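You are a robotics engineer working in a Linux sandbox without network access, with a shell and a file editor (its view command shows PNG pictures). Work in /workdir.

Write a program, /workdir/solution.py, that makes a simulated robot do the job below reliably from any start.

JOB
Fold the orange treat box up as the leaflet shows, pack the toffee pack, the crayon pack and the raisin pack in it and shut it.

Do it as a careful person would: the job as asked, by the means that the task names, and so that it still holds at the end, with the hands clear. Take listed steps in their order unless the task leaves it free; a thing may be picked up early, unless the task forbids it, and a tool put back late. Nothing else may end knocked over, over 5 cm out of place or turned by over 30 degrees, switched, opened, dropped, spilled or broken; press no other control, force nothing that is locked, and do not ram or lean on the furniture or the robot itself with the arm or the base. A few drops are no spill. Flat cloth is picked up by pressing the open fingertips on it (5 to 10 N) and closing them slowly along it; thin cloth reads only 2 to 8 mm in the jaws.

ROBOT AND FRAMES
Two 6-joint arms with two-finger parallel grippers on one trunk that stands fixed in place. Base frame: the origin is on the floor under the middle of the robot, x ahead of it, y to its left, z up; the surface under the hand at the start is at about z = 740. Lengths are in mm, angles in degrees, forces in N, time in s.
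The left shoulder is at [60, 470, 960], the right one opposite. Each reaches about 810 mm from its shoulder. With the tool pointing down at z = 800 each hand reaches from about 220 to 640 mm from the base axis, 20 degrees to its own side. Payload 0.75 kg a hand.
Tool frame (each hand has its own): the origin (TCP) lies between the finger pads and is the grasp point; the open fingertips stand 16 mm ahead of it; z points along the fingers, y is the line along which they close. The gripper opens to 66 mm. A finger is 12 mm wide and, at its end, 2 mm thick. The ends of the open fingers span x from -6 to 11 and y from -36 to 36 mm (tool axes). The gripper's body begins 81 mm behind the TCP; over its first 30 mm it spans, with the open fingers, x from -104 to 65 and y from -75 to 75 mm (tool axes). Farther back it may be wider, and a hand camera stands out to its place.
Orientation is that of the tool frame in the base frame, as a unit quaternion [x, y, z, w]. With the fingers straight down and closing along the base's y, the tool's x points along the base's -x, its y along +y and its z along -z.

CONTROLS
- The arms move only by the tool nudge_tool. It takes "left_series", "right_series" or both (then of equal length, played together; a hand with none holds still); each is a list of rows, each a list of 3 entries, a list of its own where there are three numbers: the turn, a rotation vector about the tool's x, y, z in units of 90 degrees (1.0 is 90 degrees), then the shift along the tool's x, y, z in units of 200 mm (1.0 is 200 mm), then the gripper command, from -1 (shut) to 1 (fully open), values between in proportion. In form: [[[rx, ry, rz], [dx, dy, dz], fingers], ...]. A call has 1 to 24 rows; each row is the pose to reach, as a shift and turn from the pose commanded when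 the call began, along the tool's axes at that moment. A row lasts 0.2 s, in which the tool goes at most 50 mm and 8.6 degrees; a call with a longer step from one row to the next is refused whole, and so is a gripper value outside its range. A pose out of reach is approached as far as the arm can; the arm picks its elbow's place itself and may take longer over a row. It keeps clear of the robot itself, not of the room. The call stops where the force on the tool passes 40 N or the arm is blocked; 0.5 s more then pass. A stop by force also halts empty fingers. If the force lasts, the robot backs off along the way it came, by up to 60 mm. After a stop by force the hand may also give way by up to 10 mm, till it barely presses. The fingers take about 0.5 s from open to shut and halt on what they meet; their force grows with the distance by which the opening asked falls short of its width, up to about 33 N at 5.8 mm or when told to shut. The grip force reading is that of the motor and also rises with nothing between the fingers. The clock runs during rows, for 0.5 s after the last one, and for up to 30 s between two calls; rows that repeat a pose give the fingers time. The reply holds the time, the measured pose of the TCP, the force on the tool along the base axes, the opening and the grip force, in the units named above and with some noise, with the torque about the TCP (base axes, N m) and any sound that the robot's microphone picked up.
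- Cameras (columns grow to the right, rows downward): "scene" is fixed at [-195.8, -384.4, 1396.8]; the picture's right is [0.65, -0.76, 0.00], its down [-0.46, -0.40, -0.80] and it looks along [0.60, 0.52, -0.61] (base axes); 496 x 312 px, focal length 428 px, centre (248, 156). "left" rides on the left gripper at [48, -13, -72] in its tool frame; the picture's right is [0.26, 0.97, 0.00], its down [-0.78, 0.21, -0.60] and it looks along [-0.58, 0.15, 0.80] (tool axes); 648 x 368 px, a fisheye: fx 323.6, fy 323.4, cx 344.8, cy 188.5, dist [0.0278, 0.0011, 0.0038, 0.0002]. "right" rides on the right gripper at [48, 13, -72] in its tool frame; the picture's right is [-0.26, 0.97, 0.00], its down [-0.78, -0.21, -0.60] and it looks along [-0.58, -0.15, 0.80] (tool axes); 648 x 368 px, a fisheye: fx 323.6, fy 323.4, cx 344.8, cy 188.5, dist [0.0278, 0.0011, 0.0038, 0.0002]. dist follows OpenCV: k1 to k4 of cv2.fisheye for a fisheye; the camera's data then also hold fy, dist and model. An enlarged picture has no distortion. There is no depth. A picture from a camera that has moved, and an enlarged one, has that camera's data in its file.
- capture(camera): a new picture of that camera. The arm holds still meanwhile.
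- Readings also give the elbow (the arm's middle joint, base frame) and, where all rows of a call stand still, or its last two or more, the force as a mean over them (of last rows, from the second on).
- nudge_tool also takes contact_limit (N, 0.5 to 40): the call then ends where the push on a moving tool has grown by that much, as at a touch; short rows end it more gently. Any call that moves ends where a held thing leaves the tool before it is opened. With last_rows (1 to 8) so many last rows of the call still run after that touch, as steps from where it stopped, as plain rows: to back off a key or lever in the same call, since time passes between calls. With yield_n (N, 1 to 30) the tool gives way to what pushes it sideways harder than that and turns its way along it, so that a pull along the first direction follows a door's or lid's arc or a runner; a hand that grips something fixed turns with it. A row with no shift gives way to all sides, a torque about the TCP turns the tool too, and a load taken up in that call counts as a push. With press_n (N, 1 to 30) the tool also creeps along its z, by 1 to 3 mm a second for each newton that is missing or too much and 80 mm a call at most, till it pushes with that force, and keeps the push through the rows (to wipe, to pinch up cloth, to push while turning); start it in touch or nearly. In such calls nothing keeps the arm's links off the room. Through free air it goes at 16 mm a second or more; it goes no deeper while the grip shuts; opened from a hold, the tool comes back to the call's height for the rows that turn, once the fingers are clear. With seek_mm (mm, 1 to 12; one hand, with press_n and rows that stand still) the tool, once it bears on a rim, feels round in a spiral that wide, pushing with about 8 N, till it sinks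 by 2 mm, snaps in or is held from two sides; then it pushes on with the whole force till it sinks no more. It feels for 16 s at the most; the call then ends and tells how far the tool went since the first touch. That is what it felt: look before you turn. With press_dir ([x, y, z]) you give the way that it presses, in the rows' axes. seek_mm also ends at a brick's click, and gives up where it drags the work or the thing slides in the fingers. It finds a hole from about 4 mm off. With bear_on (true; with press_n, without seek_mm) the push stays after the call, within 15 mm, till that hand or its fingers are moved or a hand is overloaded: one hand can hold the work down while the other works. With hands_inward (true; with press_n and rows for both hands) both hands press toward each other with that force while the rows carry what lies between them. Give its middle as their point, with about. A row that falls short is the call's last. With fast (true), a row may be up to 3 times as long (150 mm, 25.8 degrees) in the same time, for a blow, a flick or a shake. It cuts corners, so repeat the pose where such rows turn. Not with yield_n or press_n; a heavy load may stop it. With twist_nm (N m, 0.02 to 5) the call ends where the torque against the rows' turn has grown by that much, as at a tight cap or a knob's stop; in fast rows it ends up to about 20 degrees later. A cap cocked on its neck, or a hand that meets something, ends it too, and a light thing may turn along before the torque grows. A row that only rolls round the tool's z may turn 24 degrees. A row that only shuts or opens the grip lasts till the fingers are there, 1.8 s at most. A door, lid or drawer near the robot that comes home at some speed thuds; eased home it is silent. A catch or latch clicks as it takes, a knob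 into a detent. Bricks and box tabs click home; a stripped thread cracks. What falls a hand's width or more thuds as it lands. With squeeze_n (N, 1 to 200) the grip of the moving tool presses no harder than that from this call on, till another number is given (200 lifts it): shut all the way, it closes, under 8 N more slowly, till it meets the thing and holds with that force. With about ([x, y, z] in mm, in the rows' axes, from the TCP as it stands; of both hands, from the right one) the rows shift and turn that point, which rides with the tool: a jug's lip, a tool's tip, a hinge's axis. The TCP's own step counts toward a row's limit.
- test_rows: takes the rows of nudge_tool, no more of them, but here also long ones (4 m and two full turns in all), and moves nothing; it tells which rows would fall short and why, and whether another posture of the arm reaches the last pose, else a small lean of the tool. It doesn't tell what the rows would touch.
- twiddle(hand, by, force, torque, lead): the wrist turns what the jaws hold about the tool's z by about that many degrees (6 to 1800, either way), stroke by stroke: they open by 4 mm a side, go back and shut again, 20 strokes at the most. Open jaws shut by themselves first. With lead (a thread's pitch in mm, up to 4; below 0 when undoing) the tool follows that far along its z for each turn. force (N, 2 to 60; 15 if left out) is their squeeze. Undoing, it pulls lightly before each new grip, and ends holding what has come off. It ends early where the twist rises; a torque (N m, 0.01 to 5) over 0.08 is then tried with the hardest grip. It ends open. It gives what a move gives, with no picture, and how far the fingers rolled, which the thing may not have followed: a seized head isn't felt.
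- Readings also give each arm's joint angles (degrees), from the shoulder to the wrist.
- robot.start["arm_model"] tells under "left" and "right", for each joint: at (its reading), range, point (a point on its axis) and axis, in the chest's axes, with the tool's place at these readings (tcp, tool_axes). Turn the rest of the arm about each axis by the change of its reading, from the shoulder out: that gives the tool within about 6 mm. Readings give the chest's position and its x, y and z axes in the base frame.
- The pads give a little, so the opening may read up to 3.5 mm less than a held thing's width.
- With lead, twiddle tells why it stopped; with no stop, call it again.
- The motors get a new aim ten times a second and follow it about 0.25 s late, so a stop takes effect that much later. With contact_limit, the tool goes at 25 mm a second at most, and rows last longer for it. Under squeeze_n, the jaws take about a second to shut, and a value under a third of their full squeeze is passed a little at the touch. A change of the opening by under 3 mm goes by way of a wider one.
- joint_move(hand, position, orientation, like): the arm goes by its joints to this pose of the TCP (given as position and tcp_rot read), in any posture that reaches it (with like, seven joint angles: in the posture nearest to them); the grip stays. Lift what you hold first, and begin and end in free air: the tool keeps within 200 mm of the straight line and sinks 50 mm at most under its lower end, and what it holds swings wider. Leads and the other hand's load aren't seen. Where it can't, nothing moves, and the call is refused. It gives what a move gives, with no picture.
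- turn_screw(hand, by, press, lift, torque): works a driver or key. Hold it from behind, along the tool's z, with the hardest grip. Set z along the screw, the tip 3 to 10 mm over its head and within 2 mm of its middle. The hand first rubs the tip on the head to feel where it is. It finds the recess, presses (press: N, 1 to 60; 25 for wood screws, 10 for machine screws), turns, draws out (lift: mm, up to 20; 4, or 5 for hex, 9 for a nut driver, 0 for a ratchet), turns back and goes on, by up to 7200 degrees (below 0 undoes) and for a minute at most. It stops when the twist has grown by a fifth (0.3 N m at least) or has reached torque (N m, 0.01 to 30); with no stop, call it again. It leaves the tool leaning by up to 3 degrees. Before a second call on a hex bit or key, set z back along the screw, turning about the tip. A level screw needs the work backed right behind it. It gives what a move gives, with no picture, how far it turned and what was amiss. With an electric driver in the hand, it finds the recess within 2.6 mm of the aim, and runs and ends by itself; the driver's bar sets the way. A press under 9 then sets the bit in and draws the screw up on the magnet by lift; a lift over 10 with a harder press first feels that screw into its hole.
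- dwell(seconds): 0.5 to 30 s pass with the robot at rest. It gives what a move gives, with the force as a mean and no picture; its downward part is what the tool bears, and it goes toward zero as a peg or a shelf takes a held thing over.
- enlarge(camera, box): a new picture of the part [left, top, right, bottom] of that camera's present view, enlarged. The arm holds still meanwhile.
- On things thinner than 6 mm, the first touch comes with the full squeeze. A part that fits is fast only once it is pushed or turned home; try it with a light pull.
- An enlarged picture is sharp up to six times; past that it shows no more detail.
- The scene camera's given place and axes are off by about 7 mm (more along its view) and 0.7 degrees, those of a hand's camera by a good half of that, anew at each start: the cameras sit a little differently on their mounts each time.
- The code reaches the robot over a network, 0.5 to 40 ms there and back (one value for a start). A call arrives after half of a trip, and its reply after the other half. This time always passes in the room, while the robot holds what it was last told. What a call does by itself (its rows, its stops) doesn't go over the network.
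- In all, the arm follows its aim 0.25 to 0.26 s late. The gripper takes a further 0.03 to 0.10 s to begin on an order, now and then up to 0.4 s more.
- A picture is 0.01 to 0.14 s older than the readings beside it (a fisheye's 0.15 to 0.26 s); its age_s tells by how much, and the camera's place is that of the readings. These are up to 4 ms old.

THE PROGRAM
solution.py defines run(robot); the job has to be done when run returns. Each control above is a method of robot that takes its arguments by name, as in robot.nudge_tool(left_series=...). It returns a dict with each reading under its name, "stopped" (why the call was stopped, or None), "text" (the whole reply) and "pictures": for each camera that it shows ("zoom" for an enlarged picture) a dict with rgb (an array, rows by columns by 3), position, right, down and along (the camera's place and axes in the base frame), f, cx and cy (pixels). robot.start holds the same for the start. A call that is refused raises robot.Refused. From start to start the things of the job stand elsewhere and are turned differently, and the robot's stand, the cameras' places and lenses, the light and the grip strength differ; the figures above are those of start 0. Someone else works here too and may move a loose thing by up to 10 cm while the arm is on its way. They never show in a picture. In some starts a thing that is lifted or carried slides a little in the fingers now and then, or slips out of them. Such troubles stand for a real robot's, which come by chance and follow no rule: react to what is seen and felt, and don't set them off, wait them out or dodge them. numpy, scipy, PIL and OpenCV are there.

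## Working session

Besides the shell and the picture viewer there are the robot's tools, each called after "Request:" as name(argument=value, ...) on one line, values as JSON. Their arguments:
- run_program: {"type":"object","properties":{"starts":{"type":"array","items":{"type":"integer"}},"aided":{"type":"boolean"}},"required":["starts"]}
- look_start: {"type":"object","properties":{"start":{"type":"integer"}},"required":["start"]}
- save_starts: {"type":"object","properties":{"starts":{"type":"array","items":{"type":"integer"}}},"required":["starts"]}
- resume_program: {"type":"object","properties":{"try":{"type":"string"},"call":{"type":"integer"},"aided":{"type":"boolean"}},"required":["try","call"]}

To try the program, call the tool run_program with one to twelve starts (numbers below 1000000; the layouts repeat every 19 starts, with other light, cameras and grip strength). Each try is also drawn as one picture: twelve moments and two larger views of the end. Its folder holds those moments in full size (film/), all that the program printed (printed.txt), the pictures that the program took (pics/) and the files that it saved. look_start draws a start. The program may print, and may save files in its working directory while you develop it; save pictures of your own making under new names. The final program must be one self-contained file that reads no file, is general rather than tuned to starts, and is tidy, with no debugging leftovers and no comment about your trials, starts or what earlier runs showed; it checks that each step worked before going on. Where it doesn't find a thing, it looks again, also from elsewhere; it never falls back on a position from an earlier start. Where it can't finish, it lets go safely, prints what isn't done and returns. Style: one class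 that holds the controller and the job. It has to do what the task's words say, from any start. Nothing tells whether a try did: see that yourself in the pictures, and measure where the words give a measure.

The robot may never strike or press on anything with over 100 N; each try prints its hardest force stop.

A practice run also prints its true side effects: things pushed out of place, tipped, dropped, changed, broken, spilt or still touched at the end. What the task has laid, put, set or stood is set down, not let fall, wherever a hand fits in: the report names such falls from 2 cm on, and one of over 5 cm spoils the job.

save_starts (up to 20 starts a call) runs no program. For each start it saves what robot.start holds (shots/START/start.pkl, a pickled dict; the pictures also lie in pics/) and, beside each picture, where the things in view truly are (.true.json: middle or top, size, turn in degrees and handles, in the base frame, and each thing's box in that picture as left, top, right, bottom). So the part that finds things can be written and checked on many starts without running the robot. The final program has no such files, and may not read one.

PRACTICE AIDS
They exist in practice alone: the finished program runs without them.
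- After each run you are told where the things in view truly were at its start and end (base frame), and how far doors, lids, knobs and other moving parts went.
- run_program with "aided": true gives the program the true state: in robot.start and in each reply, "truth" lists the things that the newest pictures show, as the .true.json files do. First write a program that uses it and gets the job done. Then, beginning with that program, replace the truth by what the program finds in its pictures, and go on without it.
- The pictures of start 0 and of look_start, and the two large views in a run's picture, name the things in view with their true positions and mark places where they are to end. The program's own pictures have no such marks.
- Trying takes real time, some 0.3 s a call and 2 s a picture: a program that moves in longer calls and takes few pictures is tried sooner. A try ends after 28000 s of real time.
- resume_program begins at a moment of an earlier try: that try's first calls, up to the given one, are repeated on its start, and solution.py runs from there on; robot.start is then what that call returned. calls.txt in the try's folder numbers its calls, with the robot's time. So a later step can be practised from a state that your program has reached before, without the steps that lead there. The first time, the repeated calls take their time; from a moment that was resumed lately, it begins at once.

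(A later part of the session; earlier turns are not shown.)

View /workdir/v/a.png

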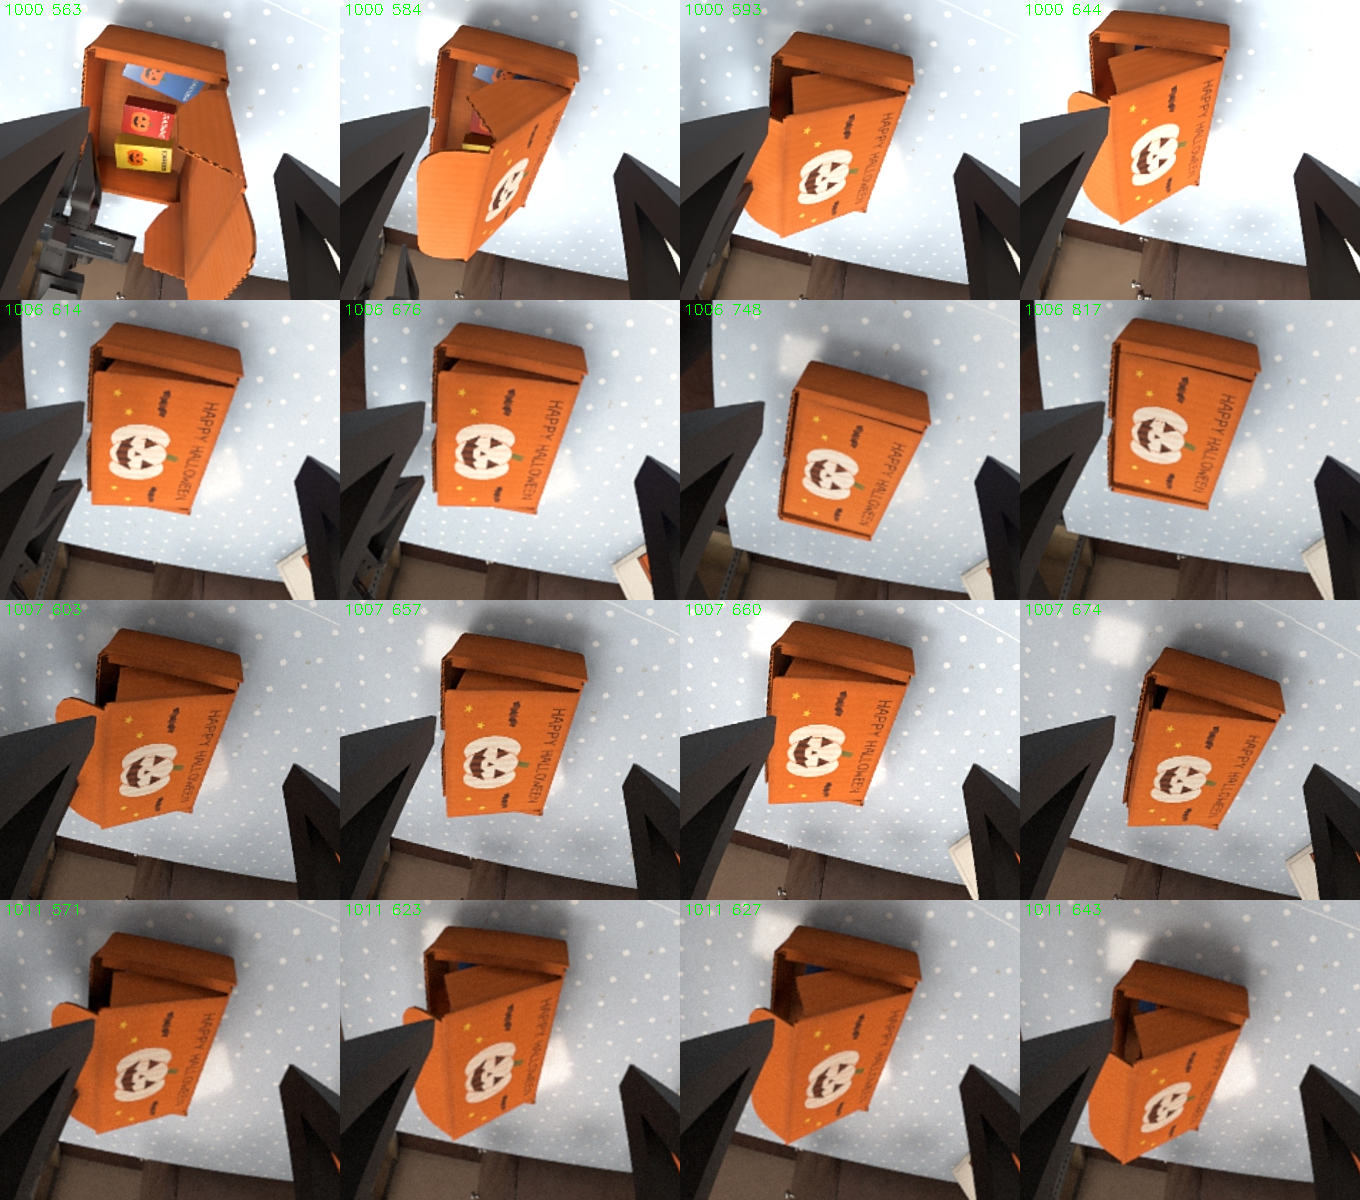

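```bash
cd /workdir && wc -l src/*.py && cat src/p_job.py
```

```text
  186 src/a_head.py
   58 src/b_box.py
  284 src/c_see.py
  150 src/d_poses.py
  271 src/m_ctrl.py
  110 src/n_look.py
  660 src/p_job.py
    4 src/z_run.py
 1723 total

    # ------------------------------------------------------------------ holding and moving the box

    def hold_flap(self, hand):
        """Presses the shut fingertips on the hand's own side flap while that lies flat."""
        frame = attitude(167, 41, -104) if hand == "left" else attitude(0, 40, 90)
        y = 112 if hand == "left" else -118
        self.approach(hand, (0, y, 70), frame, 0.0)
        self.move(hand, ((0, y, 11),), step=30, exact=True)
        self.move(hand, ((0, y, 4),), step=3, hold=1)
        self.press(hand, 15)
        self.holding[hand] = (0.0, [(0, 0, 6), (0, 0, 60)])

    def hold_front(self, hand, force=8):
        """Grips the front wall and bears down on it."""
        side = SIDE[hand]
        lean, y = (6, 22) if self.angles["left inner"] > 80 else (2, 26 + 4 * side)
        point = np.array([-51.5 - 0.58 * lean, side * y, 34])
        frame = turn(Y, -lean) @ attitude(side * 90, 42, -side * 90)
        self.approach(hand, point + (-9, side * 50, 75), frame, 30.0)
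        self.move(hand, (point + (-4, side * 20, 35),), step=20, exact=True)
        self.move(hand, (point,), step=10)
        self.holding[hand] = (26.0, [(-5, side * 20, 32), (-22, side * 100, 70)])
        self.grip(hand)
        self.bear(hand, force)
        self.move(hand, (point,))

    def grip(self, hand, force=200):
        """Shuts the fingers where they are aimed."""
        self.squeeze(force)
        self.follow({hand: [(self.arms[hand].goal, 0.0)]}, hold=3, free=False)

    def let_go(self, hand):
        """Ends a hand's hold on the box and draws it away."""
        if hand not in self.holding:
            return
        width, shifts = self.holding.pop(hand)
        if width:
            self.loosen(hand, width)
        self.relax(hand)
        point = self.tip(hand)
        self.move(hand, *[(point + shift,) for shift in shifts], step=15)

    def slide(self, hand, spot):
        """Slides the box to a spot by the wall that the hand grips."""
        pose, force = self.aim(hand), -self.arms[hand].push[2]
        self.bear(hand, 0)
        self.put_box(*spot, z=self.origin[2])
        self.move(hand, pose, hold=1)
        self.bear(hand, force)
        self.move(hand, pose)

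    def stands_at(self, spot, within, degrees):
        pose = self.box_pose()
        return np.linalg.norm(pose[:2] - spot) < within and abs(pose[2]) < degrees

    def drag_to(self, spot, within, degrees):
        """Drags and turns the flat box to a spot with two fingertips on its left flap."""
        point, frame = 163 * Y, attitude(-90, 15, 90)
        for _ in range(7):
            if self.stands_at(spot, within, degrees):
                return
            self.let_go("right")
            self.park("right")
            self.approach("left", point + 70 * UP, frame, FULL)
            self.move("left", (point + 14 * UP,), (point + 10 * UP,), step=30)
            self.move("left", (point + 5 * UP,), step=3, hold=1)
            self.bear("left", 10)
            self.move("left", (point + 4 * UP,), step=3)
            touch, before = np.r_[self.tip("left")[:2], 4], self.box_pose()
            start = self.to_base(touch)
            self.put_box(*spot, z=self.origin[2])
            end = touch + np.clip((self.to_base(touch) - start) / 3, -10, 10)
            self.move("left", (end, turn(UP, -before[2] / 10) @ frame), step=6, hold=1)
            self.insist(["left"])
            self.relax("left")
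            self.move("left", (self.tip("left") + 4 * UP,), (self.tip("left") + 60 * UP,), step=10)
            self.look("left", "top")
        raise Setback("the box does not follow the fingers")

    def bring(self, spot, within=15, degrees=6):
        """Slides the box to a spot by its front wall, unless it stands there."""
        for _ in range(2):
            if not self.stands_at(spot, within, degrees):
                for hand in HANDS:
                    self.let_go(hand)
                self.park("right")
                self.hold_front("left")
                self.slide("left", spot)
                self.let_go("left")
                self.look("left", "side", {"front": self.angles["front"]})

    # ------------------------------------------------------------------ walls and ears

    def lay_out(self):
        """Moves the packs out of the way and the flat box to where both hands can fold it."""
        self.park("left")
        self.find_packs(PACKS)
        awkward = [name for name, pack in self.packs.items() if not self.lies_well(pack, [])]
        for _ in range(2 * len(PACKS)):
            if awkward:
                name = self.easiest(awkward)
                self.put_aside(name)
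                awkward = [other for other in awkward if other != name]
        self.park("right")
        self.look("left", "top")
        self.drag_to(FOLDING_SPOT, 7, 3)

    def tip_up_ear(self, x):
        """Raises a flat ear a little by pinching its edge, so that a finger can get under it."""
        self.approach("left", *pinch_pose(x, 75, 60, -2.6, 60, 60))
        self.move("left", pinch_pose(x, 75, 10, -2.6, 60, 60), step=30, exact=True)
        self.move("left", pinch_pose(x, 75, 3.5, -2.6, 60, 60), step=3)
        self.move("left", pinch_pose(x, 62, 3.5, -2.6, 60, 60), step=3, hold=1)
        y = self.tip("left")[1] - 30
        self.bear("left", 12)
        self.move("left", pinch_pose(x, y, 3.5, -2.6, 60, 60), step=3)
        self.squeeze(8)
        self.move("left", pinch_pose(x, y, 3.5, -2.6, 58, 40), step=6, hold=1)
        tilts = np.linspace(0, 38, 10)
        self.move("left", *[pinch_pose(x, y, 3.5 + t / 25, t, 58.5 - t * t / 420, 36) for t in tilts], step=12)
        self.bear("left", 0)
        self.move("left", pinch_pose(x, y, 9, 38, 55, 36), pinch_pose(x, y, 12, 38, FULL, FULL), step=6, hold=1)
        self.move("left", pinch_pose(x, y, 60, 23, FULL, FULL), step=20)

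    def crank_wall(self, wall):
        """Takes a wall by its ear and folds it right over, so that it springs back to about upright."""
        end = ENDS[wall]
        point, frame = crank_pose(end, 0)
        sin, cos = sin_cos(self.angles["left %s ear" % wall])
        edge, inside = np.array([point[0], 80 + 48 * cos, max(CARD / 2 + 48 * sin, 16)]), point + (0, 2, 4)
        outside = np.maximum(edge + 16 * unit(edge - inside), (-np.inf, -np.inf, 16))
        self.approach("left", outside + (0, -6, 48), frame, 24.0)
        self.move("left", (outside,), step=20, exact=True)
        self.move("left", (edge,), (inside,), step=4, hold=1)
        self.move("left", (point + 2 * UP,))
        self.holding["left"] = (30.0, [(0, 4, 10), (12 * (end > 0), 22, 70), (18 * (end > 0), 28, 110)])
        self.grip("left")
        self.move("left", *[crank_pose(end, angle) for angle in range(10, 171, 5)], step=14, hold=1)
        self.wait(10)
        self.move("left", *[crank_pose(end, angle) for angle in range(140, 79, -10)], step=14, hold=1)
        self.let_go("left")

    def raise_walls(self):
        """Stands up the back wall and the front wall."""
        flat = [wall for wall in ENDS if self.angles[wall] < 30]
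        if len(flat) == len(ENDS):
            self.drag_to(FOLDING_SPOT, 12, 4)
        self.hold_flap("right")
        self.look("left", "ears")
        for attempt in range(5):
            low = [wall for wall in flat if self.angles["left %s ear" % wall] < 12]
            if not low:
                break
            if attempt == 4:
                raise Setback("an ear does not come up")
            for wall in low:
                self.tip_up_ear(70 * ENDS[wall])
            self.look("left", "ears", {"left %s ear" % wall: 20 for wall in low})
        for wall in flat:
            self.crank_wall(wall)
            self.look("left", "side", {wall: 78, "left %s ear" % wall: 5})
            if self.angles[wall] < 60:
                raise Setback("the %s wall does not stand" % wall)

    def fold_ear(self, hand, wall):
        """Sweeps an ear right round, so that it springs back to about square."""
        side, standing = SIDE[hand], self.angles[wall]
        start, frame = ear_pose(hand, wall, standing, 0, 38)
        self.approach(hand, start + (0, side * 42, 45), frame, 0.0)
        self.move(hand, (start + (0, side * 18, 10),), step=30, exact=True)
        self.move(hand, (start,), step=15)
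        self.move(hand, *[ear_pose(hand, wall, standing, angle) for angle in range(0, 161, 10)], step=10, hold=2)
        self.move(hand, *[ear_pose(hand, wall, standing, angle) for angle in range(140, 59, -20)], step=12)
        point = self.aim(hand)[0]
        self.move(hand, (point + (0, side * 25, 50),), (point + (0, side * 30, 100),), step=20)

    def fold_ears(self):
        """Folds in the four ears, each pair while the other hand holds the box down."""
        self.bring(FOLDING_SPOT, 18, 6)
        for hand in HANDS:
            walls = [wall for wall in ENDS if self.angles["%s %s ear" % (hand, wall)] < 55]
            if not walls:
                continue
            if OTHER[hand] not in self.holding:
                self.let_go(hand)
                self.park(hand)
                self.hold_flap(OTHER[hand])
                self.look(hand, "side")
            for wall in walls:
                self.fold_ear(hand, wall)
            self.look(hand, "side", {"back": 76, **{"%s %s ear" % (hand, wall): 82 for wall in walls}})
            if any(self.angles["%s %s ear" % (hand, wall)] < 55 for wall in walls):
                raise Setback("a %s ear still stands out" % hand)

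    def push_up_back(self):
        """Pushes the back wall, which the ears have drawn outward, upright again by the lid's wing."""
        self.approach("right", (125, -150, 100), attitude(0, 38, 85), 0.0)
        self.move("right", ((125, -88, 90),), step=25)
        self.move("right", ((54, -88, 95),), step=10, hold=2)
        self.move("right", ((100, -100, 95),), ((100, -150, 120),), step=20)

    def raise_side(self, hand):
        """Gets a finger under a side flap while the other hand tips the box, raises the flap and creases its top."""
        side, holder = SIDE[hand], OTHER[hand]
        self.approach(hand, *ramp_pose(side, 202, 50))
        self.move(hand, ramp_pose(side, 202, 6), step=20, exact=True)
        point, frame = self.aim(holder)
        pivot = -side * (84 if self.angles[holder + " inner"] > 80 else 190) * Y
        swing = turn(X, side * np.degrees(31 / (190 + abs(pivot[1]))))
        self.bear(holder, 0)
        self.move(holder, (pivot + swing @ (point - pivot) + 2 * UP, swing @ frame), step=5, hold=1)
        self.move(hand, ramp_pose(side, 165, 6), hold=1)
        self.move(holder, (point, frame), step=5)
        self.bear(holder, 15)
        self.move(holder, (point,))
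        self.move(hand, *[under_flap(side, angle) for angle in range(18, 85, 6)], step=12, hold=1)
        self.move(hand, *[ramp_pose(side, y, z) for y, z in CREASE], step=5, hold=2)
        self.move(hand, *[ramp_pose(side, y, z) for y, z in ((62, 70), (75, 92), (110, 114), (150, 125))], step=12)

    def roll_side(self, hand):
        """Rolls a raised side flap over the ears and squeezes it down till its tab clicks."""
        side, clicks = SIDE[hand], self.clicks
        way = [roll_pose(side, *step) for step in (ROLL_AGAIN if self.angles[hand + " inner"] > 40 else ROLL)]
        self.approach(hand, way[0][0] + 55 * UP, *way[0][1:])
        self.move(hand, way[0], step=20, exact=True)
        self.move(hand, *way[1:-3], hold=1)
        self.angles.update({hand + " outer": 49, hand + " top": 45, hand + " inner": 64})
        self.holding[hand] = (24.0, [(0, side * 3, 60), (0, side * 60, 100)])
        self.move(hand, *way[-3:], step=6, hold=1)
        self.move(hand, roll_pose(side, 59, 26, 36), roll_pose(side, 60, 14, 30), step=6, hold=1)
        for force in (15, 18, 20):
            self.squeeze(200)
            self.move(hand, (roll_pose(side, 75, 14, 10)[0], None, 0.0), step=20, hold=5)
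            self.squeeze(20)
            self.bear(hand, force)
            with suppress(Setback):
                self.move(hand, (roll_pose(side, 75, 5, 10)[0],), step=3, hold=6)
            self.loosen(hand, 22.0)
            if self.clicks > clicks:
                break
            self.move(hand, (roll_pose(side, 75, 17, 10)[0],), hold=1)
        else:
            raise Setback("the %s wall's tab does not click" % hand)
        self.angles.update({hand + " outer": 89, hand + " top": 84, hand + " inner": 96},
                           **{"%s %s ear" % (hand, wall): 89 for wall in ENDS})
        self.let_go(hand)

    def fold_side(self, hand):
        """Folds one double side wall while the other hand holds the front wall."""
        outer = hand + " outer"
        self.bring(FOLDING_SPOT, *((14, 5) if hand == "left" else (20, 8)))
        if hand == "right" and self.angles["back"] < 83:
            if "left" not in self.holding:
                self.hold_flap("left")
                self.look("right", "side")
            self.push_up_back()
        self.let_go(hand)
        self.park(hand)
        self.let_go(OTHER[hand])
        self.hold_front(OTHER[hand], 15)
        self.look(hand, "side", {"back": 85, "front": 87})
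        for _ in range(2):
            if self.angles[outer] < 33:
                self.raise_side(hand)
                self.look(hand, "side", {outer: 42, hand + " top": 30, hand + " inner": 10})
        if self.angles[outer] < 33:
            raise Setback("the %s side flap does not come up" % hand)
        if hand == "right":
            self.push_up_back()
        self.roll_side(hand)

    def fold_sides(self):
        """Folds up both double side walls and slides the tray to where it is packed."""
        for hand in HANDS[::-1]:
            if self.angles[hand + " inner"] < 80:
                self.fold_side(hand)
        if "right" in self.holding:
            self.park("left")
            self.slide("right", PACKING_SPOT)
            self.let_go("right")
        self.look("left", "side", {"back": 84, "front": 84})
        if min(self.angles[hand + " outer"] for hand in HANDS) < 78:
            raise Setback("a side wall has sprung open")

    # ------------------------------------------------------------------ packs

    def beside(self, name):
        """The other packs that lie on the table."""
        return [pack for key, pack in self.packs.items() if key != name]

    def has_room(self, pack, frame, others, box, margin):
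        """Whether the right hand, with these tool axes, fits round a pack and just above it."""
        others = np.concatenate([[(0, 0, 0)]] + [pack_points(other) for other in others])
        box = np.concatenate([[(0, 0, 0)], box[box[:, 2] > TABLE + 12]])
        for rise in (0, CARRY + 10):
            q = self.posture("right", pack.place + rise * UP, frame)
< truncated lines 308-370 >
        self.grip("right", 15)
        self.carried = name
        self.check_load()
        self.move("right", (point + CARRY * UP,), step=10)
        return lean

    def carry(self, point, frame):
        """Carries a pack low, along the free lane, to above a point of the base frame."""
        here = self.pose("right", aimed=True)[0]
        past_lid = abs(here[0] - point[0]) > 40 and max(here[0], point[0]) > 420
        way = [(here[0], LANE), (point[0], LANE)] if past_lid else []
        poses = [(np.array([x, y, here[2]]), frame, None) for x, y in way + [point[:2]]]
        self.follow({"right": self.plan("right", poses, 20.0)}, hold=1)
        self.check_load()

    def check_load(self):
        name = self.carried
        if not -5 < self.reply["right_grip_width"] - self.packs[name].size[1] < 8:
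            self.carried = None
            raise Setback("the %s pack is not in the fingers" % name)

    def release_pack(self, point, *away):
        """Lowers the carried pack to a point, opens the fingers a little and draws them back."""
        self.check_load()
        self.move("right", (point,), step=6, hold=1)
        self.check_load()
        self.squeeze(200)
        self.move("right", (point, None, self.packs[self.carried].size[1] + 5), step=20, hold=2)
        self.carried = None
        self.move("right", *away, step=15)

    def put_aside(self, name):
        """Sets a pack down on a free spot near the table's right edge."""
        frame = attitude(0, self.take_pack(name, LEANS), 0)
        pack, others, box = self.packs[name], self.beside(name), self.to_base(box_points(self.angles))
        taken = np.concatenate([pack_points(other) for other in others] + [box])[:, :2]
        for spot in ((x, y) for y in (-176, -150, -120) for x in range(300, 561, 10) if x < 440 or y > LANE - 5):
            laid = SimpleNamespace(size=pack.size, yaw=0.0, values=np.r_[spot, 0.0], place=np.r_[spot, pack.place[2]])
            if (cdist(pack_points(laid)[:, :2], taken).min() > 16 and self.has_room(laid, frame, others, box, 4.0)
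                    and self.lies_well(laid, others, 16.0)):
                break
        else:
            raise Setback("there is no free spot for the %s pack" % name)
        self.carry(laid.place, frame)
        self.settle(["right"])
        point = self.to_box(laid.place)
        self.release_pack(point, (point + 45 * UP,))
        self.packs[name] = laid

    def free_place(self, width):
        """Where across the tray's floor a pack of this width goes: along a side wall, the last one in between."""
        edges = [y + side * PACKS[name].size[0] / 2 for name, y in self.packed.items() for side in (-1, 1)]
        edges = sorted(edges + [-PACKED_WIDTH / 2, PACKED_WIDTH / 2])
        low, high = max(zip(edges[::2], edges[1::2]), key=lambda gap: gap[1] - gap[0])
        if high == PACKED_WIDTH / 2:
            return high - width / 2
        return low + width / 2 if low == -PACKED_WIDTH / 2 else (low + high) / 2

    def put_in(self, name):
        """Carries a pack to the tray, over its wall, and lays it in its place."""
        self.take_pack(name, [PACKING_LEAN])
        size, level = self.packs[name].size, attitude(0, PACKING_LEAN, 0)
        self.carry(self.to_base((-15, -170, 0)), self.axes @ level)
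        self.look_again()
        across = self.free_place(size[1])
        tilt = np.interp(across, (-35, -20, 20, 35), (-15, 0, 0, 15))
        frame = turn(X, tilt) @ level
        point = np.array([4, across, CARD + size[2] / 2 + 4.5])
        above, high = point + (-14, 0, 47), 72 + size[2] / 2
        self.move("right", ((-15, -135, high), level), ((-15, across, high), frame), (above,), step=18, exact=True)
        self.release_pack(point, (point + (-5, 0, 30),), (above + 15 * UP,), ((-20, across / 2, 115), level))
        del self.packs[name]
        self.count_packs()
        if name not in self.packed:
            raise Setback("the %s pack does not lie in the box" % name)

    def look_again(self):
        """Checks with the waiting left hand's camera that the box is still where it was."""
        before = self.box_pose(), self.origin[2]
        self.look("left")
        if np.abs(self.box_pose() - before[0]).max() < 7:
            self.put_box(*before[0], before[1])

    def count_packs(self):
        """Looks into the tray and notes where across it the packs lie."""
        self.look("right", "front")
        self.packed = {}
        for name in PACKS:
            fit = locate_pack(self.view, name, TABLE + CARD)
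            if fit and np.all(np.abs(self.to_box(fit.place)[:2]) < (35, 62)):
                self.packed[name] = self.to_box(fit.place)[1]
                self.packs.pop(name, None)

    def fill(self):
        """Lays the three packs side by side in the tray."""
        self.bring(PACKING_SPOT)
        self.approach("left", *WATCH)
        self.count_packs()
        missing = [name for name in PACKS if name not in self.packed]
        if missing:
            self.find_packs(missing)
        while missing:
            ready = [name for name in missing if self.lies_well(self.packs[name], self.beside(name), 6.0)]
            name = ready[0] if ready else self.easiest(missing)
            if not ready:
                self.put_aside(name)
            self.put_in(name)
            missing.remove(name)
        if len(self.packed) < len(PACKS):
            raise Setback("not all packs lie in the box")

    # ------------------------------------------------------------------ lid

    def lid_state(self):
        """How far the lid is forward of upright, and the back wall's fold."""
        return self.angles["back"] + self.angles["lid"] - 90, self.angles["back"]

    def fold_wing(self, hand):
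        """Rolls a lid wing far over, so that it springs back to about square."""
        side, name = SIDE[hand], hand + " wing"
        for _ in range(3):
            if self.angles[name] > 79:
                return
            poses = {angle: wing_pose(side, angle, *self.lid_state()) for angle in range(-30, 151)}
            first = int(np.clip(self.angles[name], -30, 90))
            point, frame = poses[first]
            self.approach(hand, point - 70 * frame[:, 2] + (0, side * 10, 10), frame, 44.0)
            self.move(hand, (point - 45 * frame[:, 2],), step=20, exact=True)
            self.move(hand, (point,), hold=1)
            self.holding[hand] = (26.0, [-50 * poses[96][1][:, 2] + (0, side * 10, 0)])
            self.grip(hand)
            self.move(hand, *[poses[angle] for angle in range(150, first, -5)[::-1]], step=14, hold=2)
            self.wait(4)
            self.move(hand, *[poses[angle] for angle in (140, 130, 120, 110, 96)], step=14)
            self.let_go(hand)
            self.look(hand, "front", {name: 84, "lid": self.angles["lid"]})
        if self.angles[name] <= 76:
            raise Setback("the %s does not stay folded" % name)

    def fold_wings(self):
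        """Folds both lid wings, each while the other hand holds the front wall."""
        if self.angles["right wing"] <= 76:
            self.park("right")
            self.look("left", "side")
            self.hold_front("left")
            self.slide("left", RIGHT_WING_SPOT)
            self.look("right", "front", {"lid": self.angles["lid"]})
            self.fold_wing("right")
            self.park("right")
            self.slide("left", CLOSING_SPOT)
            self.let_go("left")
            self.look("left", "side")
        self.bring(CLOSING_SPOT)
        if self.angles["left wing"] <= 76:
            self.park("left")
            self.hold_front("right")
            self.look("left", "side", {"lid": self.angles["lid"]})
            self.fold_wing("left")

    def fold_tuck(self):
        """Creases the tuck flap and swings the lid down by it, so that the lid stays leaning over the tray."""
        if self.angles["tuck"] > 30 and self.lid_state()[0] > 15:
            return
        self.bring(CLOSING_SPOT)
        if "right" not in self.holding:
            self.park("left")
            self.hold_front("right")
        self.look("left", "side", {"lid": self.angles["lid"], "tuck": self.angles["tuck"]})
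        slope, back = self.lid_state()
        poses = [tuck_pose(angle, slope, back, np.interp(angle, (0, 60, 100), (26, 14, 8)))
                 for angle in np.linspace(self.angles["tuck"], 100, 20)]
        point, frame = poses[0]
        self.approach("left", point - 60 * frame[:, 2] + 20 * UP, frame, 40.0)
        self.move("left", (point - 45 * frame[:, 2],), step=20, exact=True)
        self.move("left", (point,), hold=1)
        self.holding["left"] = (30.0, [(0, 40, 5), (0, 60, 80)])
        self.grip("left")
        self.move("left", *poses[1:], step=14, hold=3)
        self.move("left", tuck_pose(85, slope, back), tuck_pose(72, slope + 2, back), step=10)
        self.let_go("right")
        self.bear("left", 3)
        slopes = np.linspace(slope + 6, 60, 16)
        self.move("left", *[tuck_pose(np.interp(s, (0, 60), (72, 50)), s, back) for s in slopes], hold=1)
        self.bear("left", 0)
        self.move("left", *[tuck_pose(50, s, back) for s in (56, 50, 44)], hold=1)
        point, frame = tuck_pose(48, 42, back)
        up = frame[:, 1] * np.sign(frame[2, 1])
        self.move("left", (point + 5 * up, frame, 14.0), (point + 12 * up, frame, 30.0), hold=2)
        self.move("left", (point + 12 * up + 38 * Y,), (point + (0, 60, 80),), step=12)
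        del self.holding["left"]
        self.look("left", "side", {"back": 90, "lid": 30, "tuck": 48})
        if self.angles["tuck"] <= 30 or self.lid_state()[0] <= 15:
            raise Setback("the lid does not stay down")

    def back_up(self):
        """Stands the left fingers on the table behind the box, so that it cannot slide away."""
        self.approach("left", (85, 100, 90), attitude(0, 8, -106), 60.0)
        self.move("left", ((85, 0, 79),), ((82, 0, 64),), ((80, 0, 16),), step=20, exact=True)
        self.move("left", ((70, 0, 13),), step=4, hold=1)
        self.move("left", ((70, 0, 5),), step=3, hold=1)
        self.press("left", 10)
        self.holding["left"] = (0.0, [(5, 0, 6), (12, 0, 70)])

    def tuck_in(self):
        """Folds the tuck flap under with one fingertip and, with the other on the lid, leads it into the box."""
        def push(*poses, step=4):
            self.move("right", *poses, step=step, hold=1)
            self.insist(["right"], 1)

        shift = 6.0
        self.move("right", *[tuck_straddle(55, 55, 0, width, 24) for width in (10, 29, 48)], hold=2)
        for slope, angle in ((55, 70), (56, 86), (57, 101), (58, 106)):
            push(tuck_straddle(slope, angle, shift, 48.0))
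        push(tuck_straddle(58, 106, shift, 38.0), tuck_straddle(58, 106, shift), step=2)
        for slope in (64, 70, 75):
            push(tuck_straddle(slope, 106, shift))
        for _ in range(4):
            if self.pose("right")[0][2] - self.pose("right", aimed=True)[0][2] < 6:
                break
            shift += 2
            push(tuck_straddle(75, 106, shift))
        self.arms["right"].extra *= 0.5
        self.move("right", tuck_straddle(75, 100, shift - 2, 29.0), step=3)
        self.arms["right"].extra *= 0
        self.move("right", tuck_straddle(75, 100, shift - 5, 29.0), step=3, hold=1)

    def shut(self):
        """Tucks the flap in and presses the lid home."""
        self.bring(CLOSING_SPOT)
        (slope, back), angle = self.lid_state(), self.angles["tuck"]
        point, frame, _ = tuck_touch(slope, angle, back, 14)
        self.approach("right", point + (0, -70, 15), frame, 0.0)
        self.move("right", (point,), step=15, exact=True)
        self.move("right", *[tuck_touch(s, angle + 4, back) for s in np.linspace(slope, 55, 6)], step=5, hold=1)
        self.holding["right"] = (0.0, [(-10, 0, 10), (-25, -70, 70)])
        self.look("left", "side", {"lid": 142 - back})
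        self.back_up()
        self.tuck_in()
        self.let_go("left")
        self.move("left", ((60, 38, 95), *lid_touch(74, 6, 12)[1:]), lid_touch(74, 6, 12), step=15, exact=True)
        self.move("left", lid_touch(77, 6, -1), step=4, hold=1)
        self.let_go("right")
        self.move("left", lid_touch(84, 6, -1), lid_touch(92, 6, -2), step=4, hold=1)
        self.press("left", 12)
        self.wait(5)
        self.move("left", lid_touch(90, 6, 6), lid_touch(90, 6, 70), step=10)
        self.angles.update(back=91, lid=89, tuck=88)
        self.park("right")
        self.wait(8)
        self.look("left", "side", {"lid": 89})
        if self.lid_state()[0] < 84:
            raise Setback("the lid has sprung open")

    # ------------------------------------------------------------------ the job

    def stand_clear(self):
        """Sets down or lets go of whatever the hands hold and draws them back."""
        for hand in [hand for hand in HANDS[::-1] if hand not in self.holding] + list(self.holding)[::-1]:
            self.relax(hand)
            try:
                if hand == "right" and self.carried:
                    name = self.carried
                    point = self.to_box(self.packs[name].place)
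                    self.move(hand, (np.r_[point[:2], max(self.tip(hand)[2], point[2])],), step=15)
                    self.release_pack(point, (point + 45 * UP,))
                if hand not in self.holding and self.tip(hand)[2] < 100:
                    self.holding[hand] = (0.0, [(0, SIDE[hand] * 3, 15), (0, SIDE[hand] * 20, 110 - self.tip(hand)[2])])
                self.let_go(hand)
                self.park(hand)
            except Setback as setback:
                print("While drawing back:", setback)
        self.squeeze(200)

    def steps(self):
        return [("finding the flat box", self.calibrate), ("laying it out", self.lay_out),
                ("raising the front and back walls", self.raise_walls), ("folding in the ears", self.fold_ears),
                ("folding the side walls", self.fold_sides), ("packing", self.fill),
                ("folding the wings", self.fold_wings), ("folding the tuck flap", self.fold_tuck),
                ("shutting the lid", self.shut)]

    def attempt(self, what, step):
        """Does a step, trying again after a setback; tells whether it worked."""
        for count in range(TRIES):
            try:
                if count and step != self.calibrate:
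                    self.look("left", "side", dict(self.angles))
                step()
                return True
            except Setback as setback:
                print("Setback while %s: %s." % (what, setback))
                self.stand_clear()
        return False

    def do_job(self):
        steps = self.steps()
        while steps and self.attempt(*steps[0]):
            steps.pop(0)
        self.stand_clear()
        undone = ", ".join(what for what, _ in steps)
        print("Not done: %s." % undone if undone else "The box is folded, packed and shut.")
```

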